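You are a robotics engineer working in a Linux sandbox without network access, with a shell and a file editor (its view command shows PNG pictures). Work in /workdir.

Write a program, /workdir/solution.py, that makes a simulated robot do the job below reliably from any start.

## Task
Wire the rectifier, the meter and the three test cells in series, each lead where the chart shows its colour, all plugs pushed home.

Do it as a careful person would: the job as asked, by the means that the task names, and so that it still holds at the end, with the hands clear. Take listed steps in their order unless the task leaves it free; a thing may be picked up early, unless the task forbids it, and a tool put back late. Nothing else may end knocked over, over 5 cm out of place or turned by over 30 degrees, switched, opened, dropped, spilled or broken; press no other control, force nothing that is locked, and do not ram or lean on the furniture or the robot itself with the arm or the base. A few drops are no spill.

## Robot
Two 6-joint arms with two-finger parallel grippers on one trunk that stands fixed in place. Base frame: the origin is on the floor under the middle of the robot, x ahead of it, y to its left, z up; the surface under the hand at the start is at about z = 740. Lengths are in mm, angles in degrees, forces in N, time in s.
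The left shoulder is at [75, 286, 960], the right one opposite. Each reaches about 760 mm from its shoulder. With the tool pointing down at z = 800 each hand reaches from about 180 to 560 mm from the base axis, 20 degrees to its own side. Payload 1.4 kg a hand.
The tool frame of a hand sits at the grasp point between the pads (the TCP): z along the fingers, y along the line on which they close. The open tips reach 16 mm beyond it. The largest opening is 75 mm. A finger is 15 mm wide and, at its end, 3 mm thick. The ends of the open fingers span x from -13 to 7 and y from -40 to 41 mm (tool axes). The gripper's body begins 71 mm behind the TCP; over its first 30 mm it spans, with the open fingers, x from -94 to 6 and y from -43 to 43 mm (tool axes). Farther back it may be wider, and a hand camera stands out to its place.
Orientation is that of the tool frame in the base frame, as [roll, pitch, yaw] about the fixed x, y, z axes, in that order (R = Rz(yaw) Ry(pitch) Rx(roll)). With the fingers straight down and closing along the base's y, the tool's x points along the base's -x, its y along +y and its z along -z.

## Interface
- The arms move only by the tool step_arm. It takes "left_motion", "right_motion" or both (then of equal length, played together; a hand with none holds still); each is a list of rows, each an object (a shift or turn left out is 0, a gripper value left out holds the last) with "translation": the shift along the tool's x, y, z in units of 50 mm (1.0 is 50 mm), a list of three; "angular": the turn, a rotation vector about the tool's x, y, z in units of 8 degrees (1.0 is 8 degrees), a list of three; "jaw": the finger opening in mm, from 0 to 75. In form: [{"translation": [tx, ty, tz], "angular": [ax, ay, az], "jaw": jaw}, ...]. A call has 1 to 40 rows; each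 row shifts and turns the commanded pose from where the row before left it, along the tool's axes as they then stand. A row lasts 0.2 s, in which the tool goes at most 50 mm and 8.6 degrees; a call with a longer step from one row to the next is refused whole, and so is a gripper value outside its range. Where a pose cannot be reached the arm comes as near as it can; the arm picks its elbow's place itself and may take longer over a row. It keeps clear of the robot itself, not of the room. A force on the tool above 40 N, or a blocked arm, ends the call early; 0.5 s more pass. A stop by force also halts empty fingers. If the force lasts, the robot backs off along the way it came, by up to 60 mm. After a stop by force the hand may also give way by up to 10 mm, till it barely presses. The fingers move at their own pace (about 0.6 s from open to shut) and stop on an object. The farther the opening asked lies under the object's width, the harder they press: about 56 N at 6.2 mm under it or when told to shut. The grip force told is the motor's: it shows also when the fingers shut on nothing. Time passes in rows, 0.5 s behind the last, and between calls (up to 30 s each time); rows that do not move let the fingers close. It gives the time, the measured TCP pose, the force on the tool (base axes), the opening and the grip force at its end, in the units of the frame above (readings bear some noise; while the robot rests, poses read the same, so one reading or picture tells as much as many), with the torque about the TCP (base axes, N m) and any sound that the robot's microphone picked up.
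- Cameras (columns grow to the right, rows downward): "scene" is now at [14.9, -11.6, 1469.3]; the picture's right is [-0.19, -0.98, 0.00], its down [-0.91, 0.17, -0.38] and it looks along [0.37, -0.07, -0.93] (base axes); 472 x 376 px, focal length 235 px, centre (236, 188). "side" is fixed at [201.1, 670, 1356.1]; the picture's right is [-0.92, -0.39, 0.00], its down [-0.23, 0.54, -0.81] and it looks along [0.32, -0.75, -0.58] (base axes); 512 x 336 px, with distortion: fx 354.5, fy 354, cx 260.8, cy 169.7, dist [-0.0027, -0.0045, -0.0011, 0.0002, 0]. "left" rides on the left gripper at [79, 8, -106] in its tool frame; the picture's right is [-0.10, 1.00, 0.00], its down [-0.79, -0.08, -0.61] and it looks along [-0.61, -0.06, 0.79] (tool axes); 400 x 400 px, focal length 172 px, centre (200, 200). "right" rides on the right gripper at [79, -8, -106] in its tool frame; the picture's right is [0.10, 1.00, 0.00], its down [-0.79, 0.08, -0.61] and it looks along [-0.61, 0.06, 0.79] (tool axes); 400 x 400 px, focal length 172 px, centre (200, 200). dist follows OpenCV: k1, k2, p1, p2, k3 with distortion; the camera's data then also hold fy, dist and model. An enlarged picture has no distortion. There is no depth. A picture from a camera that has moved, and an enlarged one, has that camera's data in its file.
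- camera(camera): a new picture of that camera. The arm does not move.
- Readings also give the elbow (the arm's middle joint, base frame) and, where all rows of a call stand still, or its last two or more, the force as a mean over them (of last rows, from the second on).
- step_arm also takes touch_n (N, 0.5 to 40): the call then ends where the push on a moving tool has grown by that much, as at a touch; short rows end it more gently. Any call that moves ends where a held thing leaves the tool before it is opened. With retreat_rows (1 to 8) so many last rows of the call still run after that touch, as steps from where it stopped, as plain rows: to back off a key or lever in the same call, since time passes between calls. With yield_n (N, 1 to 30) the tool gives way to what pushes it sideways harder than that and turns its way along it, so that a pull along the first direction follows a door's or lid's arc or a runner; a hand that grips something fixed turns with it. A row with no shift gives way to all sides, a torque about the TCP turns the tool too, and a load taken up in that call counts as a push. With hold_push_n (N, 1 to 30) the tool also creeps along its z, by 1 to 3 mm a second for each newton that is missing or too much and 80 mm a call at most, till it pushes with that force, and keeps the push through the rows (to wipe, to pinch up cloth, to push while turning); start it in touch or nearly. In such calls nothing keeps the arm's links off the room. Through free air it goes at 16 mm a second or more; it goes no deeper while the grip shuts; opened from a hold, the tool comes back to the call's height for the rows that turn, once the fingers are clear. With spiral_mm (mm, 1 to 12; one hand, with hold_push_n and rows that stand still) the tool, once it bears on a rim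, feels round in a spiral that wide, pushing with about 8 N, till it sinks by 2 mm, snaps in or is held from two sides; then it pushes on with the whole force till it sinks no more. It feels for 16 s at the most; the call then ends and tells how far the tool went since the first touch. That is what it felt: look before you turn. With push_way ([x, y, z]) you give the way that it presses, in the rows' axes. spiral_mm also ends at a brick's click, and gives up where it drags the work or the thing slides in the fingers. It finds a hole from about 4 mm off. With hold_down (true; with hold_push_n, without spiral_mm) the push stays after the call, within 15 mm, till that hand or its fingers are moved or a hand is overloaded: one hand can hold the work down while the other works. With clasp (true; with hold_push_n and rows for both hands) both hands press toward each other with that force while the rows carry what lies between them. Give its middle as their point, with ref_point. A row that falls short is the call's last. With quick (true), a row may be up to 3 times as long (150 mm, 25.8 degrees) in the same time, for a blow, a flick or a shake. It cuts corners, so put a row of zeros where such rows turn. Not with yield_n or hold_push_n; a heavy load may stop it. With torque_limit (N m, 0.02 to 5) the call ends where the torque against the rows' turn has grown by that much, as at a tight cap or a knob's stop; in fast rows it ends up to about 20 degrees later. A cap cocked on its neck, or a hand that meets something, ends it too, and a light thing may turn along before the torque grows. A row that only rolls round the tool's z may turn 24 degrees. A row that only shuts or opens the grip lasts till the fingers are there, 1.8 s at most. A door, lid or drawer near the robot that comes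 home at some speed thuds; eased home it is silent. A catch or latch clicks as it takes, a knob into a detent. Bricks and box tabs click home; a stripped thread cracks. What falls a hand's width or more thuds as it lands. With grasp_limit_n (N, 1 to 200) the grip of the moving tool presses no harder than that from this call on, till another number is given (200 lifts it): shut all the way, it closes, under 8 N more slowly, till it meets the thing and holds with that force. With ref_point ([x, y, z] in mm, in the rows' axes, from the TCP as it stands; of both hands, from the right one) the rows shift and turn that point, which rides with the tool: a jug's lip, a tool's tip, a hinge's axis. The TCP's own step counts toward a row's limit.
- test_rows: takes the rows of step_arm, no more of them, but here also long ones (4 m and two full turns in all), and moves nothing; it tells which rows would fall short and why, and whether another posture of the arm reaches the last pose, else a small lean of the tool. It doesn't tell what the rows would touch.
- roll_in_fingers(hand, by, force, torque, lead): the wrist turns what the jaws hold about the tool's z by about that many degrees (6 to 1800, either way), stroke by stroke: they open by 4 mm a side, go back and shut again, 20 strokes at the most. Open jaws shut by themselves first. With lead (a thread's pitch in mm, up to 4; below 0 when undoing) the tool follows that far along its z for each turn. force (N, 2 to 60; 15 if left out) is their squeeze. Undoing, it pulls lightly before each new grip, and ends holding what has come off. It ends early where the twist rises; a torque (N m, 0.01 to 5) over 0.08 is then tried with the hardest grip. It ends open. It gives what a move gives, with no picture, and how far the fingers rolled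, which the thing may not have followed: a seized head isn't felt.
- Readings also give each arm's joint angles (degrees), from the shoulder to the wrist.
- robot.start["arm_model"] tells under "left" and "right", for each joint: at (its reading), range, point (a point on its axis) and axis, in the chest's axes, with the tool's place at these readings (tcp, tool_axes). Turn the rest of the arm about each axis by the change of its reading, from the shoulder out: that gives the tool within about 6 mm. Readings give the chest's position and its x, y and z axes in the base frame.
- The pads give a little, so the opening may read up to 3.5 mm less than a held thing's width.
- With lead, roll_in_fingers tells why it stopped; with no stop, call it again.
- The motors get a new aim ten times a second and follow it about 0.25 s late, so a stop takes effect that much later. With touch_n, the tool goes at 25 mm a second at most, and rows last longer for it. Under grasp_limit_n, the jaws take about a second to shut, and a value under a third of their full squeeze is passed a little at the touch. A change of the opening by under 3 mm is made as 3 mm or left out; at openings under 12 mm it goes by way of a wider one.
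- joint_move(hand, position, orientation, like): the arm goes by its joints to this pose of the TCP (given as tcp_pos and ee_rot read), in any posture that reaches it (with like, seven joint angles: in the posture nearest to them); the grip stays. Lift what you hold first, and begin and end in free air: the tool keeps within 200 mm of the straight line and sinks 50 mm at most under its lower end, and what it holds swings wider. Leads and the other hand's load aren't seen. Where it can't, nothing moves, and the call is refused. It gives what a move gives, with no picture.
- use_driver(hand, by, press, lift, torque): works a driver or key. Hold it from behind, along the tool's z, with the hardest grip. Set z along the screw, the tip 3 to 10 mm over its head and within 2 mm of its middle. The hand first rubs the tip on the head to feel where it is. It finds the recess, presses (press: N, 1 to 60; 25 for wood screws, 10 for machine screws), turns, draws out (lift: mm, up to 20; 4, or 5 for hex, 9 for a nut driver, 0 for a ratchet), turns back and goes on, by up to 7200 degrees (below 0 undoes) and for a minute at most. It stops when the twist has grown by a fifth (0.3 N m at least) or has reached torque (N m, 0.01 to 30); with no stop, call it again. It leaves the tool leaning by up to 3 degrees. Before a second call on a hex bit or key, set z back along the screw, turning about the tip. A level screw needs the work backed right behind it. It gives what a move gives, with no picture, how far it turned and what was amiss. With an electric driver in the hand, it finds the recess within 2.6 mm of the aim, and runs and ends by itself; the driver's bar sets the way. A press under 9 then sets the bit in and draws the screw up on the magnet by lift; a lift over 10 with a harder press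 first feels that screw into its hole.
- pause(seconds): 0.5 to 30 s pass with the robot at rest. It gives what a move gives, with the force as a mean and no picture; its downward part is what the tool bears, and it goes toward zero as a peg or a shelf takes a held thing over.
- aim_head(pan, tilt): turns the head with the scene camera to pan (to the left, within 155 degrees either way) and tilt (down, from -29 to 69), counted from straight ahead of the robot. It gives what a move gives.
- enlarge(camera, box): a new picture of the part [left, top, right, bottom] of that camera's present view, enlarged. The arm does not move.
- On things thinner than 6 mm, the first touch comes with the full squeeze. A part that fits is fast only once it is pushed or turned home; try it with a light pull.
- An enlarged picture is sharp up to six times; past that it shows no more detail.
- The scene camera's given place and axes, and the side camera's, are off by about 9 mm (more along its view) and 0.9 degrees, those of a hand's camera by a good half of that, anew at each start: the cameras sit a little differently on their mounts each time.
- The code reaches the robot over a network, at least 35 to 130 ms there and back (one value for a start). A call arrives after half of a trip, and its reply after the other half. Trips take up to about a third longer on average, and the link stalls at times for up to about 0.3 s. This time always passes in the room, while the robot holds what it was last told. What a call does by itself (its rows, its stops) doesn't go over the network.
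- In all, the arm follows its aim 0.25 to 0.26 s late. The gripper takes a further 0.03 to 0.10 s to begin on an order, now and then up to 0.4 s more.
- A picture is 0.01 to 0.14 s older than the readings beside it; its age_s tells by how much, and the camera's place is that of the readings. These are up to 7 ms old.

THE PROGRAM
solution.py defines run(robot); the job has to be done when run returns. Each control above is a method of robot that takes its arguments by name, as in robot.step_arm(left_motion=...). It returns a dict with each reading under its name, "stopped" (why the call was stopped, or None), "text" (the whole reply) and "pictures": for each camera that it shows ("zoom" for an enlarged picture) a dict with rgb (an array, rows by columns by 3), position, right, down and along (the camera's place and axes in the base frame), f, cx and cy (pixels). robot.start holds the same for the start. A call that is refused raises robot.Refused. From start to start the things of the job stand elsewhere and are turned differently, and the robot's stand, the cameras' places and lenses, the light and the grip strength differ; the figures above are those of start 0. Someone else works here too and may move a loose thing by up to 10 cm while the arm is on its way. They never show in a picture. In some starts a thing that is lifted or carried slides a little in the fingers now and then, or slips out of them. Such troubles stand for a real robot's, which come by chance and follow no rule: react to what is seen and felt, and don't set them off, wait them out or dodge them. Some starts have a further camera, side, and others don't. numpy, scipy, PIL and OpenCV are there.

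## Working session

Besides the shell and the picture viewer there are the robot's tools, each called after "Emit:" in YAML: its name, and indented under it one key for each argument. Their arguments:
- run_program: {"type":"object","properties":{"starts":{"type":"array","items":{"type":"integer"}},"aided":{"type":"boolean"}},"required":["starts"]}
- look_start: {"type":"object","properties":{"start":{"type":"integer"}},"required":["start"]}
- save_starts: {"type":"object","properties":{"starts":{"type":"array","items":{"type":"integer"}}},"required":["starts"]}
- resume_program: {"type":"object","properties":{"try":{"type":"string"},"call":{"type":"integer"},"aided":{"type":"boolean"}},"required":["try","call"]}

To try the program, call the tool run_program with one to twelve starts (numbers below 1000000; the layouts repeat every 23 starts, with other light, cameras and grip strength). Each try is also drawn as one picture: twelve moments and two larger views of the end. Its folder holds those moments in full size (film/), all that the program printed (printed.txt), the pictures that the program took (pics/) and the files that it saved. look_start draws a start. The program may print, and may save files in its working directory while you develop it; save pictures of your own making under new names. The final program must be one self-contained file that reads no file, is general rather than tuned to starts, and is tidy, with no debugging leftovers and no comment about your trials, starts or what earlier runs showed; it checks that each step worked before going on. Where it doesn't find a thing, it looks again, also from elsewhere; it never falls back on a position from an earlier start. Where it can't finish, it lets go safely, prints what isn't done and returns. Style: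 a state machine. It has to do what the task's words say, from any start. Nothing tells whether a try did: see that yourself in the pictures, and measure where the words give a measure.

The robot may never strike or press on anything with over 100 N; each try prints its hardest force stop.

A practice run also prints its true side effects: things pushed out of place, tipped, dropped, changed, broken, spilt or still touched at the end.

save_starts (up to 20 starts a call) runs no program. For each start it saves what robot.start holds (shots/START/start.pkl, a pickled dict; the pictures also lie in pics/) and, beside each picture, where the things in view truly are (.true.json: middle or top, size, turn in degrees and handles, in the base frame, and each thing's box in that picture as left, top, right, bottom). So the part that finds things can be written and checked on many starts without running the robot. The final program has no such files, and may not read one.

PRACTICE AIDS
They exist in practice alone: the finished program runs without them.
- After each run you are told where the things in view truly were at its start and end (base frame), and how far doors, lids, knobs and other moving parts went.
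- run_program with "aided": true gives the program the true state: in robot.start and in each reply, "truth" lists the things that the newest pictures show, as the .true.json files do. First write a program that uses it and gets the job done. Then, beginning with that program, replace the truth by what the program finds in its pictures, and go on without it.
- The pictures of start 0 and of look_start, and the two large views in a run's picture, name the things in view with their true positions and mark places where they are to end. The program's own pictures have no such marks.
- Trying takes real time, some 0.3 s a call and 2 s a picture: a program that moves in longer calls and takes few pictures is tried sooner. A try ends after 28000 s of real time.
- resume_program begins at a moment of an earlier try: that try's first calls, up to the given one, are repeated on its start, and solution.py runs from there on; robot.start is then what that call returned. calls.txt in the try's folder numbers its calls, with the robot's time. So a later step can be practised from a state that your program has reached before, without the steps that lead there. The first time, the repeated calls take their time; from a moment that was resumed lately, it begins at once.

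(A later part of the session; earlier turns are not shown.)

```bash
cd /workdir && cat src/a_geometry.py src/c_motion.py
```

```text
"""Wires the rectifier, the meter and the three test cells in series, as the chart shows.

The head camera finds the sockets, reads the chart and surveys the leads. The hand cameras guide
each grasp and steer each pin into its hole. A plug counts as home once it has snapped in and is
seen in its socket. Lengths are in mm, angles in degrees and forces in N unless noted.
"""
import itertools
from dataclasses import dataclass, replace
from enum import Enum, auto

import cv2
import numpy as np
from scipy.optimize import least_squares, linear_sum_assignment
from scipy.spatial import ConvexHull
from scipy.spatial.transform import Rotation

UP = np.array([0.0, 0.0, 1.0])
TABLE_Z = 740.0

# The sockets, from left to right: their names, the colour of their discs, their spacing.
SOCKET_NAMES = ("rectifier -", "rectifier +", "meter IN", "meter OUT", "cell A +", "cell A -",
                "cell B +", "cell B -", "cell C +", "cell C -")
SOCKET_DISCS = ("black", "red", "grey", "grey", "red", "black", "red", "black", "red", "black")
SOCKET_SPACING = np.array([0.0, 70, 175, 235, 345, 405, 485, 545, 625, 685])
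ROW_MIDDLE = SOCKET_SPACING[-1] / 2
SOCKET_Z = TABLE_Z + 40
DISC_RADIUS = 9.0
HOLE_RADIUS = 2.2

# A plug, measured back from the tip of its pin, and a short lead's U.
COLOURS = ("red", "yellow", "green", "blue", "black")
BODY_FRONT, BODY_REAR, SLEEVE_END = 16.0, 46.0, 56.0
BODY_RADIUS = 5.9
LYING_HEIGHT = 5.5
PINCH = 33.0  # where it is gripped
HOME_DEPTH = 16.0
LEAD_WIDTH = 82.0
LEAST_SCORE = 0.33

# One finger's outline as the hand camera sees it: tool x, distance from the pad's plane, tool z.
FINGER = np.array([[-35, 0.3, -30], [-12.8, 0, 9.5], [-5.2, 0, 16], [6, 0, 16.3], [6, 3.1, 16.3],
                   [6, 7.2, -8.4], [6, 18.1, -35]])
HAND_LENS = (172.0, np.array([400.0, 400.0]))  # focal length and picture size, in pixels


class Trouble(Exception):
    """A step did not work out."""


# ---------------------------------------------------------------------------------- geometry

def bearing(yaw):
    """The level unit vector at this angle from the base's x."""
    return np.array([np.cos(np.radians(yaw)), np.sin(np.radians(yaw)), 0.0])


def wrapped(angle):
    return (angle + 180.0) % 360.0 - 180.0


def unit(vectors):
    return vectors / np.linalg.norm(vectors, axis=-1, keepdims=True)


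def orthonormal(columns):
    u, _, v = np.linalg.svd(np.array(columns, float).T)
    return u @ v


def tool_axes(yaw, tilt):
    """The tool's axes with the fingers pointing down and leaning by tilt toward yaw."""
    return Rotation.from_euler("ZY", [yaw, -tilt], degrees=True).as_matrix() @ np.diag([-1.0, 1, -1])


@dataclass
class Pose:
    place: np.ndarray
    axes: np.ndarray

    def world(self, points):
        return self.place + np.asarray(points, float) @ self.axes.T

    def local(self, points):
        return (np.asarray(points, float) - self.place) @ self.axes

    def __matmul__(self, inner):
        return Pose(self.world(inner.place), self.axes @ inner.axes)

    def inverse(self):
        return Pose(-self.place @ self.axes, self.axes.T)

    def shifted(self, by):
        return Pose(self.place + by, self.axes)

    def raised_to(self, z):
        return self.shifted(max(0.0, z - self.place[2]) * UP)

    def turn_to(self, other):
        """The rotation vector (radians, own axes) that leads to the other pose."""
        return Rotation.from_matrix(self.axes.T @ other.axes).as_rotvec()

    @property
    def tilt(self):
        return np.degrees(np.arctan2(-self.axes[2, 0], -self.axes[2, 2]))


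@dataclass
class Row:
    """The line of sockets: its left end, the way into the holes, and how it seems to slope."""
    start: np.ndarray
    yaw: float
    slope: float = 0.0

    @property
    def inward(self):
        return bearing(self.yaw)

    @property
    def rightward(self):
        return bearing(self.yaw - 90)

    def point(self, along, depth=0.0, z=None):
        """The point so far to the right of the first socket and so far behind the panels."""
        point = self.start + along * (self.rightward + self.slope * UP) + depth * self.inward
        return point if z is None else np.array([point[0], point[1], z])

    def measure(self, points):
        """The reverse of point: (along, depth)."""
        offset = np.asarray(points, float) - self.start
        return offset @ self.rightward, offset @ self.inward

    def holes(self):
        return np.array([self.point(along) for along in SOCKET_SPACING])

    def frame(self):
        rightward = unit(self.rightward + self.slope * UP)
        return Pose(self.point(ROW_MIDDLE), np.c_[rightward, self.inward, np.cross(rightward, self.inward)])


@dataclass
class Plug:
    """A plug that lies level."""
    colour: str
    middle: np.ndarray
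    yaw: float
    score: float = 0.0

    def point(self, behind_tip):
        return self.middle + ((BODY_FRONT + BODY_REAR) / 2 - behind_tip) * bearing(self.yaw)

    @property
    def frame(self):
        """The plug's own axes (forward, left, up), placed at the tip."""
        return Pose(self.point(0), np.c_[bearing(self.yaw), bearing(self.yaw + 90), UP])

    def overlaps(self, other):
        forward, left, _ = (other.middle - self.middle) @ self.frame.axes
        return abs(forward) < 26 and abs(left) < 9


@dataclass
class Grip:
    """How a plug sits in a hand: its tip in tool axes, and the tool tilt at which it is level."""
    colour: str
    tip: np.ndarray
    tilt: float

    @property
    def frame(self):
        """The plug's own axes (forward, left, up) in the tool's, placed at the tip."""
        return Pose(self.tip, tool_axes(0, self.tilt).T)


def plug_rings():
    """Points round a plug in its own axes: of the eight-sided body, the sleeve and the cord's end."""
    def ring(behind_tip, radius):
        angles = np.radians(22.5 + 45 * np.arange(8))
        return np.c_[np.full(8, -behind_tip), radius * np.cos(angles), radius * np.sin(angles)]
    return (np.vstack([ring(BODY_FRONT, BODY_RADIUS), ring(BODY_REAR, BODY_RADIUS)]),
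            np.vstack([ring(BODY_REAR, 4.1), ring(SLEEVE_END, 3.0)]),
            np.vstack([ring(SLEEVE_END, 3.7), ring(SLEEVE_END + 6, 4.6)]))


# ---------------------------------------------------------------------------------- the arms

JOINTS = [0, 1, 3, 4, 5, 6]
STIFFNESS = np.array([80, 70, 80, 10.5, 10, 10]) * 1000.0  # N mm per radian
PLAY = np.radians([0.13, 0.29, 0.13, 0.17, 0.19, 0.15])  # how far friction lets each joint trail
OFFSET_SPREAD = np.radians([1.2, 1.2, 1.5, 4, 3, 3])  # how far the joints may be from their readings
GRIPPER_BODY = np.array([[-50, 30, -30], [-96, 43, -46], [-96, 43, -101], [6, 43, -101], [6, 43, -65]])
TRAVEL_Z = TABLE_Z + 135


class Chain:
    """One arm's kinematics. Joint angles are in radians."""

    def __init__(self, model, chest):
        self.rest = np.radians(model["at"])[JOINTS]
        self.limits = np.radians(model["range"])[JOINTS]
        self.points = chest.world(model["point"])[JOINTS]
        self.axes = unit(np.array(model["axis"], float)[JOINTS]) @ chest.axes.T
        self.tool = chest @ Pose(np.array(model["tcp"], float), orthonormal(model["tool_axes"]))

    def forward(self, angles):
        """The tool's pose, and how it shifts and turns with each joint."""
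        link, points, axes = Pose(np.zeros(3), np.eye(3)), [], []
        for point, axis, angle in zip(self.points, self.axes, angles - self.rest):
            points.append(link.world(point))
            axes.append(link.axes @ axis)
            turn = cv2.Rodrigues(axis * angle)[0]
            link = link @ Pose(point - turn @ point, turn)
        tool = link @ self.tool
        return tool, np.vstack([np.cross(axes, tool.place - points).T, np.transpose(axes)])

    def pose(self, angles):
        return self.forward(angles)[0]

    def inverse(self, target, angles):
        """The joint angles near the given ones that reach a pose, or None."""
        for _ in range(40):
            tool, jacobian = self.forward(angles)
            error = np.r_[target.place - tool.place, tool.axes @ tool.turn_to(target)]
            step = np.linalg.lstsq(jacobian, error, rcond=None)[0]
            angles = angles + step * min(1.0, 0.35 / (np.abs(step).max() + 1e-12))
            if np.abs(step).max() < 1e-5:
                return angles
        return None


def rows_between(start, end, pace):
    """Equal rows, of so many mm at most, from one commanded pose to another."""
    turn, shift = start.turn_to(end), start.local(end.place)
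    count = int(max(np.linalg.norm(shift) / pace, np.degrees(np.linalg.norm(turn)) / 7)) + 1
    return [{"translation": (shift @ cv2.Rodrigues(turn * k / count)[0] / count / 50).tolist(),
             "angular": (np.degrees(turn) / count / 8).tolist()} for k in range(count)]


class Hand:
    """One arm with its gripper and camera. Poses are true ones: the readings' offsets are taken off."""

    def __init__(self, robot, name):
        self.robot, self.name = robot, name
        self.side = 1 if name == "left" else -1
        start = robot.start
        chest = Pose(np.array(start["chest position"], float), orthonormal(start["chest axes"]))
        self.chain = Chain(start["arm_model"][name], chest)
        self.offsets, self.sag = np.zeros(len(JOINTS)), np.zeros(len(JOINTS))
        self.camera_shift = np.zeros(3)
        self.heard_snap = False
        self.note(start)
        self.aim = self.chain.pose(self.readings)
        self.mount = self.aim.inverse() @ View(start["pictures"][name]).camera
        self.floor = TABLE_Z
        self.grip = None

    def note(self, reply):
        """Takes over the readings of a reply."""
        axes = Rotation.from_euler("xyz", reply[f"{self.name}_ee_rot"], degrees=True).as_matrix()
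        tool = Pose(np.array(reply[f"{self.name}_tcp_pos"], float), axes)
        self.readings = self.chain.inverse(tool, np.radians(reply[f"{self.name}_joint angles"])[JOINTS])
        self.opening = reply[f"{self.name}_gripper_width"]
        self.heard_snap |= "snap" in reply["text"]

    @property
    def angles(self):
        return self.readings + self.offsets

    @property
    def pose(self):
        return self.chain.pose(self.angles)

    @property
    def tip(self):
        return self.pose.world(self.grip.tip)

    def reaches(self, *targets):
        """Whether the arm can take these poses, one after the other."""
        rows, aim = [], self.aim
        for target in targets:
            angles = self.chain.inverse(target, self.chain.rest)
            if angles is None:
                return False
            angles = angles - self.offsets
            if np.min([angles - self.chain.limits[:, 0], self.chain.limits[:, 1] - angles]) < np.radians(3):
                return False
            ahead = self.chain.pose(angles)
            rows.append({"translation": (aim.local(ahead.place) / 50).tolist(),
                         "angular": (np.degrees(aim.turn_to(ahead)) / 8).tolist()})
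            aim = ahead
        text = self.robot.test_rows(**{f"{self.name}_motion": rows})["text"]
        log("  test", self.name, targets[-1].place, text[:200]) if "every row is in reach" not in text else 0  # dev
        return "every row is in reach" in text

    def send(self, rows, aim):
        """Plays the rows that lead to an aim. Gives why they were stopped, if they were."""
        for first in range(0, len(rows), 40):
            reply = self.robot.step_arm(**{f"{self.name}_motion": rows[first:first + 40]})
            self.note(reply)
            dev_reply(self, reply)  # dev
            if reply["stopped"]:
                self.aim = self.chain.pose(self.readings)
                return reply["stopped"]
            if "out of reach" in reply["text"]:
                self.aim = self.chain.pose(self.readings + self.sag)
                raise Trouble(f"the {self.name} arm falls short of its way")
        self.aim = aim
        return None

    def follow(self, orders, pace, jaw=None):
        """Commands these joint angles, one after the other."""
        aims = [self.aim] + [self.chain.pose(order - self.offsets + self.sag) for order in orders]
        rows = [row for start, end in zip(aims, aims[1:]) for row in rows_between(start, end, pace)]
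        if jaw is not None:
            rows[0]["jaw"] = jaw
        return self.send(rows + [{"translation": [0, 0, 0]}], aims[-1])

    def solve(self, target, near):
        angles = self.chain.inverse(target, near)
        if angles is None:
            raise Trouble(f"the {self.name} arm cannot reach {np.round(target.place)}")
        return angles

    def move(self, *targets, jaw=None, pace=35.0, touching=False):
        """Goes through these poses, allowing for friction. Unless touching, the sag is learnt anew."""
        goals = [self.angles]
        for target in targets:
            goals.append(self.solve(target, goals[-1]))
        stopped = self.follow(goals[1:] + PLAY * np.clip(np.diff(goals, axis=0) / np.radians(0.15), -1, 1), pace, jaw)
        log("  move", self.name, target.place, "err", self.pose.place - target.place, np.degrees(self.pose.turn_to(target)), "sag", np.degrees(self.sag), "w", self.opening) if MOVES else 0  # dev
        if stopped:
            raise Trouble(f"the {self.name} arm {stopped}")
        if not touching:
            self.learn_sag(goals[-1] - self.angles)

    def press(self, target, way, forces):
        """Winds the soft joints up so that, at this pose, the plug's tip exerts one force after another."""
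        goal = self.solve(target, self.angles)
        per_newton = np.r_[way, np.cross(target.axes @ self.grip.tip, way)] @ self.chain.forward(goal)[1] / STIFFNESS
        self.follow(goal + np.outer(forces, per_newton), 12.0)

    def learn_sag(self, missed):
        """Small misses are mostly chance and count in part; after a large one the aim is set anew."""
        if np.abs(missed).max() < np.radians(1.5):
            self.sag = self.sag + 0.35 * missed
        else:
            log("  rebase", self.name, np.degrees(missed))  # dev
            self.aim = self.chain.pose(self.readings + self.sag)

    def settle(self, target, within, point=(0, 0, 0)):
        """Moves until this point of the tool is within so much of its target. Gives what is left."""
        for _ in range(5):
            error = np.linalg.norm(self.pose.world(point) - target.world(point))
            if error < within:
                break
            self.move(target, pace=15.0)
        return np.linalg.norm(self.pose.world(point) - target.world(point))

    def travel(self, target, height=TRAVEL_Z, jaw=None):
        """Goes up to a safe height, across, and down to a pose."""
        self.move(self.pose.raised_to(height), target.raised_to(height), target, jaw=jaw)
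        if self.settle(target, 5.0) > 15:
            raise Trouble(f"the {self.name} arm did not get to {np.round(target.place)}")

    def set_jaw(self, opening):
        self.send([{"jaw": opening}, {"jaw": opening}], self.aim)

    def look(self, points=None, box=None):
        """An enlarged view of these points or of this box, with the fingers marked as hidden."""
        if box is None:
            box = zoom_box(self.pose @ self.mount.shifted(self.camera_shift), HAND_LENS, points)
        reply = self.robot.enlarge(camera=self.name, box=box)
        view = View(reply["pictures"]["zoom"])
        self.readings = self.chain.inverse(view.camera @ self.mount.inverse(), self.readings)
        view.tool = self.pose
        view.camera = view.tool @ self.mount.shifted(self.camera_shift)
        for outline in finger_outlines(max(self.opening, 2 * LYING_HEIGHT if self.grip else 0)):
            view.hide(view.pixel(view.tool.world(outline)), 0.5 * view.focal / 135)
        dev_look(self, reply, view)  # dev
        return view


def hand_hull(opening):
    """The planes that bound the fingers and the gripper's body, in tool axes."""
    return ConvexHull(np.vstack([*finger_outlines(opening), GRIPPER_BODY, GRIPPER_BODY * [1, -1, 1]])).equations


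@dataclass
class Sighting:
    """Sockets that a hand camera saw: the joint readings then, and the rays in tool axes."""
    hand: Hand
    readings: np.ndarray
    sockets: np.ndarray
    rays: np.ndarray


def calibrate(hands, sightings, seen_row):
    """Fits the hands' joint offsets and the true row to the sightings. Gives the row and the misses."""
    count = len(JOINTS)

    def unpack(x):
        offsets = {hand: x[3 + count * k:3 + count * (k + 1)] * OFFSET_SPREAD for k, hand in enumerate(hands)}
        return Row(seen_row.start + [12 * x[0], 12 * x[1], 0], seen_row.yaw + x[2]), offsets

    def misses(x):
        row, offsets = unpack(x)
        holes = row.holes()
        for seen in sightings:
            tool = seen.hand.chain.pose(seen.readings + offsets[seen.hand])
            yield np.cross(seen.rays, tool.local(holes[seen.sockets]) - seen.hand.mount.place - seen.hand.camera_shift)

    fit = least_squares(lambda x: np.r_[np.vstack(list(misses(x))).ravel(), x], np.zeros(3 + count * len(hands)),
                        loss="soft_l1", f_scale=1.5)
    row, offsets = unpack(fit.x)
    for hand in hands:
        hand.offsets = offsets[hand]
    log("calibrate", row.start, row.yaw, *[np.degrees(hand.offsets) for hand in hands], np.array([np.median(np.linalg.norm(m, axis=1)) for m in misses(fit.x)]))  # dev
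    return row, [np.linalg.norm(miss, axis=1) for miss in misses(fit.x)]
```

```bash
cd /workdir && cat src/b_vision.py
```

```text
# ---------------------------------------------------------------------------------- pictures

class View:
    """A picture, the camera that took it, and which of its pixels are not hidden by the hand."""

    def __init__(self, picture):
        self.rgb = np.asarray(picture["rgb"], np.float32)
        self.camera = Pose(np.array(picture["position"], float),
                           orthonormal([picture["right"], picture["down"], picture["along"]]))
        self.focal = picture["f"]
        self.centre = np.array([picture["cx"], picture["cy"]]) - 0.5
        self.clear = np.ones(self.rgb.shape[:2], np.float32)
        self.tool = None

    @property
    def lens(self):
        return self.focal, np.array(self.rgb.shape[1::-1], float)

    def pixel(self, points):
        local = self.camera.local(points)
        return local[..., :2] / np.maximum(local[..., 2:], 1.0) * self.focal + self.centre

    def hide(self, outline, margin):
        """Marks a polygon, widened by so many pixels, as hidden."""
        corners = [np.int32(np.round(outline))]
        cv2.fillPoly(self.clear, corners, 0)
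        cv2.polylines(self.clear, corners, True, 0, max(1, int(round(2 * margin))))


def zoom_box(camera, lens, points):
    """The part of a camera's picture, of the picture's own shape, that holds these points."""
    focal, size = lens
    local = camera.local(points)
    pixels = np.clip(local[:, :2] / np.maximum(local[:, 2:], 1.0) * focal + size / 2, 0, size)
    half = size / 2 * np.clip((np.ptp(pixels, axis=0) / size).max(), 1 / 6, 1)
    middle = np.clip((pixels.min(axis=0) + pixels.max(axis=0)) / 2, half, size - half)
    return [int(round(edge)) for edge in (*(middle - half), *(middle + half))]


class Sheet:
    """A flat piece of the world, redrawn true to scale from pictures of one camera."""

    def __init__(self, views, middle, across, down, size, step):
        self.eye, self.step = views[0].camera.place, step
        self.middle, self.span = np.asarray(middle, float), np.array([across, down])
        half = np.ceil(np.asarray(size) / 2 / step).astype(int)
        self.centre = half.astype(float)
        grid = self.place(np.stack(np.meshgrid(np.arange(2 * half[0] + 1), np.arange(2 * half[1] + 1)), -1))
        self.rgb = np.zeros(grid.shape, np.float32)
        self.clear = np.zeros(grid.shape[:2], np.float32)
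        for view in views:
            where = view.pixel(grid).astype(np.float32)
            rgb = cv2.remap(view.rgb, where, None, cv2.INTER_LINEAR, borderMode=cv2.BORDER_REPLICATE)
            clear = cv2.remap(view.clear, where, None, cv2.INTER_LINEAR) > 0.99
            both = clear & (self.clear > 0)
            if both.sum() > 200:
                rgb *= np.median((self.rgb[both] + 4) / (rgb[both] + 4), axis=0)
            fresh = self.clear == 0
            self.rgb[fresh], self.clear[fresh] = rgb[fresh], clear[fresh]

    def place(self, cells):
        return self.middle + (np.asarray(cells) - self.centre) @ self.span * self.step

    def cell(self, points):
        """Where on the sheet the camera sees these points."""
        normal = np.cross(*self.span)
        rays = np.asarray(points, float) - self.eye
        met = self.eye + rays * ((self.middle - self.eye) @ normal / (rays @ normal))[..., None]
        return (met - self.middle) @ self.span.T / self.step + self.centre


def blurred(image, sigma):
    return cv2.GaussianBlur(image, (0, 0), sigma)


def disc(radius):
    size = 2 * int(round(radius)) + 1
    return cv2.getStructuringElement(cv2.MORPH_ELLIPSE, (size, size))


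def tint(rgb, colour):
    """Rises by about one from the surroundings to a thing of this colour."""
    red, green, blue = np.moveaxis(np.log(rgb + 8), -1, 0)
    if colour == "grey":
        return (red - blue) / 0.6
    if colour == "black":
        brightest = np.maximum(np.maximum(red, green), blue)
        vividness = brightest - np.minimum(np.minimum(red, green), blue)
        return -brightest / 0.6 - 3 * np.clip(vividness - 0.5, 0, 0.5)
    excess = {"red": lambda: red - green - 0.40,
              "yellow": lambda: np.minimum(red, green) - blue - 0.34,
              "green": lambda: green - np.maximum(red, blue) - 0.12,
              "blue": lambda: blue - np.maximum(red, green) - 0.10}[colour]()
    return np.clip(excess / 0.45, 0, 1)


def stain(sheet, colour):
    """Between 0 and 1: how much each cell looks like a plug or cord of this colour."""
    rgb = blurred(sheet.rgb, 0.7)
    if colour != "black":
        return tint(rgb, colour) * sheet.clear
    light = np.log(rgb.max(axis=2) + 8)
    darkness = cv2.morphologyEx(light, cv2.MORPH_BLACKHAT, disc(14 / sheet.step))
    vivid = sum(tint(rgb, other) for other in COLOURS if other != colour)
    return np.clip((darkness - 0.3) / 0.4 - 3 * vivid, 0, 1) * sheet.clear


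def edges(sheet, colour, sigma):
    """The slopes (across, down) toward this colour, of about unit size at any clear edge."""
    cells = sigma / sheet.step
    image = blurred(tint(blurred(sheet.rgb, 0.7), colour), cells)
    slopes = np.stack(np.gradient(image)[::-1]) * (cells / 0.4)
    clear = cv2.erode(sheet.clear, disc(cells))
    return (slopes / np.sqrt((slopes ** 2).sum(0) + 0.4 ** 2) * clear).astype(np.float32)


def ring_contrast(image, clear, inner, outer, scale, spokes=24):
    """For each cell as a middle: how much the inner circle exceeds the outer, and the share seen."""
    total, seen = np.zeros_like(image), np.zeros_like(image)
    both = np.dstack([image, clear])
    for angle in np.arange(spokes) * 2 * np.pi / spokes:
        near, far = (cv2.warpAffine(both, np.array([[1, 0, -r * np.cos(angle)], [0, 1, -r * np.sin(angle)]]),
                                    image.shape[::-1]) for r in (inner, outer))
        visible = near[..., 1] * far[..., 1]
        step = near[..., 0] - far[..., 0]
        total += visible * step / (np.abs(step) + scale)
        seen += visible
    return total / spokes, seen / spokes


def disc_scores(sheet, colour, blur):
    """How well a socket's disc of this colour fits round each cell, and the share of its rim seen."""
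    image = blurred(tint(sheet.rgb, colour), blur / sheet.step)
    return ring_contrast(image, sheet.clear, (DISC_RADIUS - 1.3 * blur) / sheet.step,
                         (DISC_RADIUS + 1.3 * blur) / sheet.step, 0.3, 24 if blur > 0.6 else 48)


def peak(image, around=None, reach=0):
    """The highest value (within reach of a cell, if given) and where it lies, between the cells."""
    low = np.zeros(2, int)
    if around is not None:
        low = np.clip(np.round(around - reach).astype(int), 0, np.array(image.shape[::-1]) - 1)
        image = image[low[1]:low[1] + int(2 * reach) + 1, low[0]:low[0] + int(2 * reach) + 1]
    row, column = np.unravel_index(np.argmax(image), image.shape)
    cell = np.array([column, row], float)
    for k, (line, at) in enumerate(((image[row], column), (image[:, column], row))):
        if 0 < at < len(line) - 1:
            bend = 2 * line[at] - line[at - 1] - line[at + 1]
            cell[k] += (line[at + 1] - line[at - 1]) / (2 * bend + 1e-9)
    return float(image[row, column]), cell + low


def match_row(scores, offsets, scales, slopes, bends, reach):
    """Slides a row of marks, each with its own scores, within reach of a sheet's middle.

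    The row may be scaled, sloped and bent by perspective. Gives the best mean score and the cells.
    """
    pad = 2 * int(np.abs(offsets).max()) + max(reach)
    padded = [np.pad(cv2.dilate(score, disc(2)), pad) for score in scores]
    corner = np.array(scores[0].shape[::-1]) // 2 - reach
    best = (-np.inf, None)
    for scale, slope, bend in itertools.product(scales, slopes, bends):
        corners = corner + np.round(np.outer(offsets * scale / (1 + bend * offsets), [1, slope])).astype(int)
        total = sum(score[y:y + 2 * reach[1], x:x + 2 * reach[0]] for score, (x, y) in zip(padded, corners + pad))
        if total.max() / len(scores) > best[0]:
            value, cell = peak(total)
            best = (value / len(scores), corners + cell)
    return best


# ---------------------------------------------------------------------------------- finding things

def sight_sockets(views, guess, sockets, depths, bends, reach):
    """Looks for these sockets near a guessed row. Gives those found and the rays to them."""
    spacing = SOCKET_SPACING[sockets]
    about = spacing.mean()
    size = (2.3 * np.abs(spacing - about).max() + 2 * reach[0], 2 * reach[1] + 60)
    best = (-np.inf,)
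    for depth in depths:
        sheet = Sheet(views, guess.point(about, depth), guess.rightward, -UP, size, 1.0)
        by_colour = {colour: disc_scores(sheet, colour, 1.0)[0] for colour in set(SOCKET_DISCS)}
        scores = [np.maximum(by_colour[SOCKET_DISCS[k]] - 0.2, 0) for k in sockets]
        value, cells = match_row(scores, spacing - about, np.arange(0.91, 1.095, 0.015),
                                 np.arange(-0.135, 0.14, 0.015), bends, reach)
        if value > best[0]:
            best = (value, sheet, scores, cells)
    _, sheet, scores, cells = best
    values, cells = (np.array(part) for part in zip(*(peak(score, cell, 6) for score, cell in zip(scores, cells))))
    found = values > 0.22
    snap("sockets", sheet, [(cell, 12) for cell in cells[found]], str(values))  # dev
    return np.array(sockets)[found], unit(sheet.place(cells[found]) - sheet.eye)


def find_row(views, guess):
    """The row of sockets as the head camera sees it, or None."""
    found, rays = sight_sockets(views, guess, np.arange(len(SOCKET_NAMES)), (-70, 0, 70), [0], (170, 80))
    if len(found) < 8:
        return None

    def misfit(x):
        offsets = Row(x[:3], x[3], x[4]).holes()[found] - views[0].camera.place
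        return np.r_[np.cross(rays, offsets).ravel(), 0.03 * (x[3] - guess.yaw)]

    fit = least_squares(misfit, np.r_[guess.start, guess.yaw, 0.0], loss="soft_l1", f_scale=0.5)
    misses = np.linalg.norm(fit.fun[:-1].reshape(-1, 3), axis=1)
    log("row", found, fit.x, misses)  # dev
    return Row(fit.x[:3], fit.x[3], fit.x[4]) if (misses < 2.5).sum() >= 8 else None


def read_wiring(view, row):
    """Reads the chart behind the row: for each colour the two sockets it joins, or None."""
    sheet = Sheet([view], row.point(ROW_MIDDLE, 190, TABLE_Z + 270), row.rightward, -UP, (760, 320), 1.2)
    light = blurred(np.log(sheet.rgb.max(axis=2) + 8), 0.7)
    inside = ring_contrast(light, sheet.clear, 2.0, 5.7, 0.15)[0]
    outside = -ring_contrast(light, sheet.clear, 5.7, 9.0, 0.15)[0]
    rings = np.maximum(np.minimum(inside, outside), 0)
    value, cells = match_row([rings] * len(SOCKET_NAMES), (SOCKET_SPACING - ROW_MIDDLE) / sheet.step,
                             np.arange(0.54, 0.76, 0.007), np.arange(-0.08, 0.085, 0.01), [0], (140, 130))
    paper = np.median(cv2.getRectSubPix(sheet.rgb, (200, 100), tuple(cells.mean(axis=0))), axis=(0, 1))
    fits = np.zeros((len(cells), len(COLOURS)))
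    for k, cell in enumerate(cells):
        patch = cv2.getRectSubPix(sheet.rgb, (15, 9), tuple(cell + [0, 33 / sheet.step])).mean(axis=0)
        line = patch[np.argmin(patch.min(axis=1))] * 150 / paper
        fits[k, :-1] = [tint(line, colour) for colour in COLOURS[:-1]]
        fits[k, -1] = np.clip(2 - line.max() / 60, 0, 1) * (1 - fits[k].max())
    _, slots = linear_sum_assignment(np.repeat(fits, 2, axis=1), maximize=True)
    log("chart", value, fits[np.arange(len(cells)), slots // 2], np.sort(fits, 1)[:, -2].max(), slots // 2)  # dev
    if value < 0.2 or fits[np.arange(len(cells)), slots // 2].min() < 0.3:
        return None
    return {colour: tuple(int(k) for k in np.flatnonzero(slots // 2 == n)) for n, colour in enumerate(COLOURS)}


def outline_scores(sheet, slopes, frame, reach):
    """How well the outline of a plug with these axes fits, for each shift on the sheet within reach."""
    shapes = [sheet.cell(frame.world(points)) for points in plug_rings()]
    low = np.floor(np.vstack(shapes).min(axis=0)).astype(int) - 3
    size = np.ceil(np.vstack(shapes).max(axis=0)).astype(int) + 4 - low
    plug, cord = np.zeros(size[::-1], np.uint8), np.zeros(size[::-1], np.uint8)
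    for image, shape in zip((plug, plug, cord), shapes):
        hull = cv2.convexHull(np.int32(np.round((shape - low + 0.5) * 4 - 0.5)))
        fine = cv2.fillConvexPoly(np.zeros(4 * size[::-1], np.uint8), hull, 255)
        np.maximum(image, cv2.resize(fine, tuple(size), interpolation=cv2.INTER_AREA), out=image)
    normals = np.stack(np.gradient(plug.astype(np.float32))[::-1]) * (cord == 0)
    reach = np.round(np.asarray(reach) / sheet.step).astype(int)
    window = np.array([[1, 0, reach[0] - low[0]], [0, 1, reach[1] - low[1]]], float)
    total = sum(cv2.matchTemplate(cv2.warpAffine(slope, window, tuple(size + 2 * reach)), normal, cv2.TM_CCORR)
                for slope, normal in zip(slopes, normals))
    shifts = np.stack(np.meshgrid(*(np.arange(-n, n + 1) * sheet.step for n in reach)), -1)
    return total / np.hypot(*normals).sum(), shifts


class PlugFinder:
    """Finds the plugs of one colour that lie in the plane of a level sheet."""

    def __init__(self, sheet, colour, sigma):
        self.sheet, self.colour = sheet, colour
        self.stain, self.slopes = stain(sheet, colour), edges(sheet, colour, sigma)

    def fit(self, guess, reach, turn, pull=0.0):
        """The plug that fits best within reach and turn of a guess; pull favours the guess."""
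        sheet, best = self.sheet, replace(guess, score=-np.inf)
        for yaws in (np.arange(-turn, turn + 1, 6.0), np.arange(-3, 4, 1.5)):
            around = best
            for yaw in around.yaw + yaws:
                frame = replace(around, yaw=yaw).frame
                scores, shifts = outline_scores(sheet, self.slopes, frame, (reach, reach))
                away = np.linalg.norm(around.middle - guess.middle + shifts @ sheet.span, axis=-1)
                score, cell = peak(scores - pull * (away + abs(wrapped(yaw - guess.yaw))))
                if score > best.score:
                    shift = shifts[0, 0] + cell * sheet.step
                    best = Plug(self.colour, around.middle + shift @ sheet.span, wrapped(yaw), score)
            reach = 3
        lines = best.frame.world([[[-behind, left, 0] for behind in range(19, 46, 4)] for left in (-3, 0, 3)])
        fill = cv2.remap(self.stain, np.float32(sheet.cell(lines)), None, cv2.INTER_LINEAR).mean(axis=1).min()
        log("   fill", self.colour, best.middle, best.yaw, best.score, fill) if VERBOSE else 0  # dev
        return replace(best, score=best.score * min(1.0, fill / 0.4))

    def search(self, allowed):
        """All plugs that lie on the allowed cells, the surest first."""
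        step = self.sheet.step
        filled = cv2.morphologyEx(self.stain, cv2.MORPH_CLOSE, disc(2.5 / step))
        bulk = blurred(cv2.erode(filled, disc(3 / step)), 5 / step) * allowed
        plugs = []
        for _ in range(12):
            value, cell = peak(bulk)
            if value < 0.03:
                break
            cv2.circle(bulk, tuple(np.int32(cell)), int(15 / step), 0, -1)
            plugs.append(self.fit(Plug(self.colour, self.sheet.place(cell), 0.0), 14, 177))
        distinct = []
        for plug in sorted(plugs, key=lambda plug: -plug.score):
            on_allowed = cv2.getRectSubPix(allowed, (1, 1), tuple(self.sheet.cell(plug.middle)))[0, 0]
            if on_allowed and plug.score > LEAST_SCORE and not any(plug.overlaps(other) for other in distinct):
                distinct.append(plug)
        return distinct


def finger_outlines(opening, points=FINGER):
    return [(points + [0, opening / 2, 0]) * [1, side, 1] for side in (1, -1)]


def find_camera_shift(shots):
    """How far a hand camera sits from its given place (tool axes), from (view, opening) pairs."""
    counts = (8, 4, 4, 3, 12, 10)
    points = np.vstack([np.linspace(a, b, n + 2)[1:-1] for a, b, n in zip(FINGER, FINGER[1:], counts)])
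    ahead = points + 0.1 * np.repeat(unit(np.diff(FINGER, axis=0)), counts, axis=0)
    best = np.zeros(3)
    for spacing, steps, width in ((2.0, 9, 1.6), (0.8, 3, 0.7), (0.3, 3, 0.4)):
        shifts = best + spacing * np.array(list(itertools.product(range(-steps, steps + 1), repeat=3)))
        scores = np.zeros(len(shifts))
        for view, opening in shots:
            light = blurred(np.log(view.rgb.max(axis=2) + 8), 1.0)
            for side, here, there in zip((1, -1), finger_outlines(opening, points), finger_outlines(opening, ahead)):
                pixels = view.pixel(view.tool.world(here - shifts[:, None]))
                along = unit(view.pixel(view.tool.world(there - shifts[:, None])) - pixels)
                outward = along[..., ::-1] * [side, -side] * width * view.focal / 140
                outer, inner = (cv2.remap(light, np.float32(pixels + sign * outward), None, cv2.INTER_LINEAR,
                                          borderMode=cv2.BORDER_REPLICATE) for sign in (1, -1))
                scores += np.tanh((outer - inner) / 0.5).mean(axis=1) / (2 * len(shots))
        best = shifts[np.argmax(scores)]
    log("camera", best, scores.max())  # dev
    return best if scores.max() > 0.2 else None


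def fit_grip(view, grip):
    """Refits a held plug by the rims of its body. Gives the grip and its score.

    The front's upper rim and the rear's lower one stand against other colours; the rear's upper
    rim shows only as a change of light.
    """
    behind = np.repeat([BODY_FRONT, BODY_REAR, BODY_REAR], [15, 10, 10])
    angles = np.radians(np.r_[np.linspace(40, 140, 15), np.linspace(205, 240, 5), np.linspace(300, 335, 5),
                              np.linspace(45, 135, 10)])
    rims, inside = (np.c_[PINCH - behind, radius * np.cos(angles), radius * np.sin(angles)] for radius in (5.65, 5.0))
    pinch = Pose(grip.frame.world([-PINCH, 0, 0]), grip.frame.axes)
    inward = unit(view.pixel((view.tool @ pinch).world(inside)) - view.pixel((view.tool @ pinch).world(rims)))
    rgb = blurred(view.rgb, 1.0)
    paint, light = np.tanh(2 * tint(rgb, grip.colour)), np.log(rgb.max(axis=2) + 8)
    if grip.colour == "black":
        paint = tint(rgb, "black") - 2 * tint(rgb, "grey")
    best = np.zeros(4)  # shifts forward, to the left and up, and the pitch
    for blur, steps, counts in ((0.4, (4, 0.6, 0.4, 1.5), (1, 1, 11, 7)), (0.22, (1.0, 0.25, 0.2, 0.6), (4, 3, 6, 3))):
        sigma = blur * view.focal / 135
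        slopes = np.gradient(blurred(np.dstack([paint, 2 * light]), sigma) * sigma / 0.4, axis=(1, 0))
        trials = best + steps * np.array(list(itertools.product(*(range(-n, n + 1) for n in counts))))
        turns = Rotation.from_euler("y", -trials[:, 3:], degrees=True).as_matrix()
        where = np.float32(view.pixel((view.tool @ pinch).world(rims @ turns.transpose(0, 2, 1) + trials[:, None, :3])))
        rises = sum(cv2.remap(slope, where, None, cv2.INTER_LINEAR) * way[:, None] for slope, way in zip(slopes, inward.T))
        contrast = np.c_[rises[:, :25, 0], np.abs(rises[:, 25:, 1])]
        weights = np.repeat([1.0, 1.0, 0.4], [15, 10, 10]) * view.clear[tuple(np.int32(where[len(where) // 2].T[::-1]))]
        scores = contrast / np.hypot(contrast, 0.4) @ weights / (weights.sum() + 1)
        chosen = np.argmax(scores - 0.015 * np.log1p((trials / [3.0, 1.0, 0.8, 2.5]) ** 2).sum(axis=1))
        best = trials[chosen]
    log("  grip fit", best, scores[chosen])  # dev
    FIT[:] = [best, where[chosen][weights > 0]]  # dev
    tip = best[:3] + turns[chosen] @ [PINCH, 0, 0]
    return Grip(grip.colour, pinch.world(tip), grip.tilt - best[3]), scores[chosen]


def find_hole(view, grip, guess, yaw, colour, reach):
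    """Finds a socket's hole, seen past the held plug, within reach of a guess. None if it is hidden."""
    for points in plug_rings():
        pixels = view.pixel(view.tool.world(grip.frame.world(points)))
        view.hide(cv2.convexHull(np.float32(pixels))[:, 0], 0.5 * view.focal / 155)
    size = 2 * (reach + DISC_RADIUS + 2)
    sheet = Sheet([view], guess, bearing(yaw - 90), -UP, (size, size), 0.2)
    rim, rim_seen = disc_scores(sheet, colour, 0.45)
    light = blurred(np.log(sheet.rgb.max(axis=2) + 8), 0.25 / sheet.step)
    hole, hole_seen = ring_contrast(-light, sheet.clear, (HOLE_RADIUS - 0.5) / sheet.step,
                                    (HOLE_RADIUS + 0.45) / sheet.step, 0.3)
    score, cell = peak(rim - 0.3 * rim_seen + 0.3 * (hole - 0.3 * hole_seen), sheet.centre, reach / sheet.step)
    snap("hole", sheet, [(cell, DISC_RADIUS / sheet.step), (cell, HOLE_RADIUS / sheet.step), (sheet.cell(view.tool.world(grip.tip)), 2)], "%.3f" % score)  # dev
    return sheet.place(cell) if score > 0.03 else None
```

```bash
cd /workdir && cat src/d_plan.py
```

```text
# ---------------------------------------------------------------------------------- planning

BENCH_ALONG, BENCH_DEPTH = (-235.0, 935.0), (-288.0, -6.0)
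PANEL_TOP, JAR_TOP, JAR_DEPTH = TABLE_Z + 100, TABLE_Z + 150, 30.0
WORK_TILT = 38.0
FINGER_DROP = 16.3  # how far the fingers' ends lie below the TCP
HOVER = 70.0
WALL_ALONG = 835.0  # as far right as hand and wrist may go: a wall stands by the bench
WRIST = np.array([0.0, 0.0, -200.0])
LAY_DEPTH = -65.0  # where a plug's tip is laid down
HANG_Z, TOUCH_Z = TABLE_Z + 330, TABLE_Z + 260  # TCP heights: a short lead hangs free, touches the table


def holding(plug, tilt, skew=0.0):
    """The tool's pose round a level plug."""
    axes = tool_axes(plug.yaw + skew, tilt)
    rise = FINGER_DROP - LYING_HEIGHT
    return Pose(plug.point(PINCH) - axes[:, 2] * rise / np.cos(np.radians(tilt)), axes)


def plug_at(row, along, depth, z=TABLE_Z + LYING_HEIGHT):
    """A plug that points at the panels, with its tip at this place."""
    return Plug("", row.point(along, depth - (BODY_FRONT + BODY_REAR) / 2, z), row.yaw)


class Bench:
    """What the head camera sees in front of the panels: loose plugs, cords, and plugs in sockets."""

    def __init__(self, views, row, wiring, used):
        """used are the sockets into which plugs have been put."""
        self.row = row
        self.filled = {socket for socket in used if self.shows_plug(views, wiring, socket)}
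        middle = row.point(np.mean(BENCH_ALONG), np.mean(BENCH_DEPTH), TABLE_Z + LYING_HEIGHT)
        self.sheet = sheet = Sheet(views, middle, row.rightward, -row.inward,
                                   (np.ptp(BENCH_ALONG) + 40, np.ptp(BENCH_DEPTH) + 60), 1.0)
        height, width = sheet.clear.shape
        self.along, self.depth = row.measure(sheet.place(np.stack(np.meshgrid(np.arange(width), np.arange(height)), -1)))
        table = ((self.along > BENCH_ALONG[0]) & (self.along < BENCH_ALONG[1])
                 & (self.depth > BENCH_DEPTH[0]) & (self.depth < BENCH_DEPTH[1])).astype(np.uint8)
        for socket in self.filled:
            ends = sheet.cell([row.point(SOCKET_SPACING[socket], depth) for depth in (0, HOME_DEPTH - SLEEVE_END)])
            cv2.line(table, *(tuple(np.int32(end)) for end in ends), 0, 18)
        self.cords, self.loose = {}, {}
        for colour, sockets in wiring.items():
            finder = PlugFinder(sheet, colour, 1.0)
            self.cords[colour] = (finder.stain > 0.3) & (table > 0)
            wanted = len(set(sockets) - self.filled)
            self.loose[colour] = finder.search(table)[:wanted] if wanted else []
        snap("bench", sheet, polys=[p for plugs in self.loose.values() for plug in plugs for p in plug_polys(sheet, plug)])  # dev
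        log("bench", "unseen", used - self.filled, *[(p.colour, np.round(row.measure(p.middle)).astype(int).tolist(), round(p.yaw), round(p.score, 2)) for ps in self.loose.values() for p in ps])  # dev
        rims = [(-2.0, z) for z in np.arange(TABLE_Z, PANEL_TOP + 1, 10)] + [(14.0, PANEL_TOP), (JAR_DEPTH, JAR_TOP),
                                                                             (JAR_DEPTH, (PANEL_TOP + JAR_TOP) / 2)]
        self.obstacles = np.array(
            [[*row.point(along, depth, z), 0.0] for along in np.arange(-50, 735, 12.0) for depth, z in rims]
            + [[*row.point(SOCKET_SPACING[socket], depth), BODY_RADIUS] for socket in self.filled
               for depth in np.arange(HOME_DEPTH - SLEEVE_END, 0, 6)])

    def shows_plug(self, views, wiring, socket):
        """Whether a plug of the chart's colour is seen in a socket."""
        colour = next(colour for colour, sockets in wiring.items() if socket in sockets)
        guess = plug_at(self.row, SOCKET_SPACING[socket], HOME_DEPTH - 3, SOCKET_Z)
        sheet = Sheet(views, guess.middle, self.row.rightward, -self.row.inward, (70, 110), 0.5)
        plug = PlugFinder(sheet, colour, 1.0).fit(guess, 8, 0)
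        along, depth = self.row.measure(plug.point(0))
        log(" seat", socket, plug.score, along - SOCKET_SPACING[socket], depth)  # dev
        return plug.score > 0.2 and abs(along - SOCKET_SPACING[socket]) < 6

    def hangs(self, colour):
        """Whether the cord between a lead's loose plugs runs off the table."""
        ends = [self.row.measure(plug.middle)[0] for plug in self.loose[colour]]
        between = (self.along[0] > min(ends) + 30) & (self.along[0] < max(ends) - 30)
        log(" on table", self.cords[colour].any(axis=0)[between].mean())  # dev
        return between.any() and self.cords[colour].any(axis=0)[between].mean() < 0.5

    def covered(self, colours, left, right):
        """The area that these leads cover in front of a stretch of the row."""
        strip = (self.along > left) & (self.along < right) & (self.depth > -200)
        return sum(int((self.cords[colour] & strip).sum()) for colour in colours)

    def clutter(self, plug, opening):
        """How much lies where the fingers' ends would come down and close, from 0 to 1."""
        points = plug.frame.world([[-behind, side * left, -3.0] for behind in np.arange(PINCH - 10, PINCH + 10, 2)
                                   for side in (1, -1) for left in np.arange(9.5, opening / 2 + 5)])
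        cells = np.clip(np.round(self.sheet.cell(points)).astype(int), 0, np.array(self.along.shape[::-1]) - 1)
        return np.mean(sum(cords[cells[:, 1], cells[:, 0]] for cords in self.cords.values()) > 0)

    def clearance(self, pose, hull):
        """How far the hand keeps from the devices and the seated plugs, coming down to a pose."""
        return min(((pose.shifted(rise * UP).local(self.obstacles[:, :3]) @ hull[:, :3].T + hull[:, 3]).max(axis=1)
                    - self.obstacles[:, 3]).min() for rise in (0, 15, 30))


@dataclass
class Move:
    """A hand takes a plug to a socket or, if there is none, lays it down so far along the row."""
    hand: Hand
    plug: Plug
    along: float
    socket: int = None
    rest_to: int = 0  # 1 or -1: the lead is lifted whole, and laid out to the right or to the left
    cost: float = 0.0
    tilt: float = WORK_TILT
    skew: float = 0.0
    opening: float = 30.0


class Planner:
    """Chooses the next moves.

    The long lead will lie across the short ones, so it goes last, unless it hangs over the table's
    edge, where a nudge could send it to the floor. Both of its ends are gripped before one is moved.
    """

    GRASPS = [(tilt, skew) for tilt in (WORK_TILT, 42.0, 34.0, 20.0, 0.0) for skew in (0, 12, -12, 24, -24, 40, -40)]

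    def __init__(self, hands, row, wiring):
        self.hands, self.row, self.wiring = hands, row, wiring
        self.long = max(wiring, key=lambda colour: np.ptp(SOCKET_SPACING[list(wiring[colour])]))
        self.hulls = {opening: hand_hull(opening) for opening in (30.0, 21.0)}
        self.failures = []
        self.tested = {}

    def choose(self, bench):
        """The moves to make together: one, or one for each end of the long lead. Empty if there is none."""
        self.bench = bench
        missing = {colour: [k for k in sockets if k not in bench.filled] for colour, sockets in self.wiring.items()}
        ends = bench.loose[self.long]
        if len(missing[self.long]) == 1 or len(ends) == 2 and bench.hangs(self.long):
            return self.long_moves(missing[self.long]) or self.short_moves(missing)
        return self.short_moves(missing) or self.long_moves(missing[self.long])

    def short_moves(self, missing):
        """Finishes a lead, or begins one whose place is free, or clears a lead out of another's way."""
        short = [colour for colour in missing if missing[colour] and colour != self.long]
        begun = [colour for colour in short if len(missing[colour]) == 1]
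        fresh = [colour for colour in short if colour not in begun]
        blockers = {colour: [other for other in fresh if other != colour
                             and self.bench.covered([other], *self.stretch(colour)) > 60] for colour in fresh}
        for goals in ([goal for colour in begun for goal in self.last_goals(colour, missing[colour][0])],
                      [goal for colour in fresh if not blockers[colour] for goal in self.first_goals(colour)],
                      [goal for colour in set(sum(blockers.values(), [])) for goal in self.parking_goals(colour)],
                      [goal for colour in fresh for goal in self.first_goals(colour)]):
            move = self.cheapest(goals)
            if move:
                return [move]
        return []

    def long_moves(self, sockets):
        ends = sorted(self.bench.loose[self.long], key=lambda plug: -plug.middle[1])
        if len(ends) < len(sockets):
            return []
        hands = [[hand] for hand in self.hands] if len(sockets) == 2 else [self.hands]
        moves = [self.cheapest(self.goals_for(plug, socket, 0, choice)) for plug, socket, choice in zip(ends, sockets, hands)]
        return moves if all(moves) else []

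    def stretch(self, colour):
        left, right = SOCKET_SPACING[list(self.wiring[colour])]
        return left - 22, right + 22

    def ends(self, colour):
        """A loose lead's plugs, each with the side (1 for right) on which its U curves away."""
        plugs = self.bench.loose[colour]
        if len(plugs) < 2:
            return []
        leftward = np.cross(UP, bearing(plugs[0].yaw) + bearing(plugs[1].yaw))
        return list(zip(sorted(plugs, key=lambda plug: -plug.point(SLEEVE_END) @ leftward), (1, -1)))

    def goals_for(self, plug, socket, rest_to, hands):
        """Ways to get a plug to a socket: straight there, or laid down on the way."""
        along = SOCKET_SPACING[socket]
        for hand in hands:
            yield Move(hand, plug, along, socket, rest_to)
            yield Move(hand, plug, along, None, rest_to, cost=10)
            if rest_to:
                between = self.row.measure(np.zeros(3))[0] - rest_to * LEAD_WIDTH / 2
                yield Move(hand, plug, between, None, rest_to, cost=20)

    def first_goals(self, colour):
        return [goal for plug, rest_to in self.ends(colour)
                for goal in self.goals_for(plug, self.wiring[colour][rest_to < 0], rest_to, self.hands)]

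    def last_goals(self, colour, socket):
        return [goal for plug in self.bench.loose[colour] for goal in self.goals_for(plug, socket, 0, self.hands)]

    def parking_goals(self, colour):
        """Places for a lead that is in the way: free, and clear of the other loose leads' sockets."""
        others = [other for other in self.wiring if other != colour]
        taken = [self.stretch(other) for other in others if other != self.long]
        aim = np.mean(self.stretch(colour))
        for left in np.arange(BENCH_ALONG[0] + 45, BENCH_ALONG[1] - 45 - LEAD_WIDTH, 25):
            stretch = (left - 30, left + LEAD_WIDTH + 30)
            if all(stretch[1] < low or stretch[0] > high for low, high in taken):
                cost = self.bench.covered(others, *stretch) / 100 + abs(left - aim) / 100
                for (plug, rest_to), hand in itertools.product(self.ends(colour), self.hands):
                    yield Move(hand, plug, left + LEAD_WIDTH * (rest_to < 0), None, rest_to, cost)

    def cheapest(self, goals):
        """Of all the grasps for these goals, the best one that the arm can carry out."""
        moves, costs = [], {}
        for goal, (tilt, skew) in itertools.product(goals, self.GRASPS):
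            if goal.socket is not None and tilt < WORK_TILT - 5:
                continue
            key = (id(goal.plug), goal.hand, tilt, skew)
            if key not in costs:
                costs[key] = min(self.grasp_cost(goal.hand, goal.plug, tilt, skew, opening) for opening in self.hulls)
            cost, opening = costs[key]
            if cost < np.inf:
                stretching = sum(max(0.0, 40 - goal.hand.side * place[1]) / 30
                                 for place in (goal.plug.middle, self.row.point(goal.along)))
                moves.append(replace(goal, cost=goal.cost + cost + stretching, tilt=tilt, skew=skew, opening=opening))
        for move in sorted(moves, key=lambda move: move.cost):
            grasp = holding(move.plug, move.tilt, move.skew)
            around = [grasp.shifted(sway * unit(grasp.place - move.hand.chain.points[0]) - 6 * UP) for sway in (-9, 9)]
            if (self.reachable(move.hand, *self.route(move))
                    and self.reachable(move.hand, grasp.raised_to(TRAVEL_Z + 10), grasp.shifted(35 * UP), *around)):
                log("plan", move.hand.name, move.plug.colour, np.round(self.row.measure(move.plug.middle)), round(move.plug.yaw), "->", move.along, move.socket, "rest", move.rest_to, "cost", move.cost, "tilt", move.tilt, "skew", move.skew, "jaw", move.opening)  # dev
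                return move
        return None

    def grasp_cost(self, hand, plug, tilt, skew, opening):
        clearance = self.bench.clearance(holding(plug, tilt, skew), self.hulls[opening])
        if clearance < 0 or hand.side * plug.middle[1] < -130:
            return np.inf, opening
        failed = sum(4 + 4 * (move.hand is hand) + 4 * (move.tilt == tilt and move.skew == skew)
                     for move in self.failures if np.linalg.norm(move.plug.middle - plug.middle) < 15)
        return (abs(tilt - WORK_TILT) / 5 + (skew / 16) ** 2 + (30 - opening) / 9 + max(0.0, 8 - clearance)
                + 25 * self.bench.clutter(plug, opening) + failed), opening

    def route(self, move):
        """The poses that a move has to reach once it holds its plug."""
        goal = (plug_at(self.row, move.along, LAY_DEPTH) if move.socket is None
                else plug_at(self.row, move.along, HOME_DEPTH + 12, SOCKET_Z))
        end = holding(goal, move.tilt)
        if not move.rest_to:
            return [end]
        return [lifting(self.row, holding(move.plug, move.tilt), end.axes), *laying_out(self.row, move, end.axes), end]

    def reachable(self, hand, *poses):
        key = (hand, *(np.round(np.r_[pose.place, 100 * pose.axes.ravel()]).tobytes() for pose in poses))
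        if key not in self.tested:
            farthest = self.row.measure([pose.world([np.zeros(3), WRIST]) for pose in poses])[0].max()
            self.tested[key] = farthest < WALL_ALONG and hand.reaches(*poses)
        return self.tested[key]


def lifting(row, grasp, axes):
    """The pose above a grasp at which a short lead hangs free."""
    along, depth = row.measure(grasp.place)
    return Pose(row.point(along, max(depth, -110), HANG_Z), axes)


def laying_out(row, move, axes):
    """The poses that lower a hanging lead so that it takes its U shape again before the sockets."""
    inner = move.along + move.rest_to * 47
    return [Pose(row.point(inner, -25, HANG_Z), axes), Pose(row.point(inner, -25, TOUCH_Z), axes),
            Pose(row.point(move.along, -115, TABLE_Z + 62), axes)]
```

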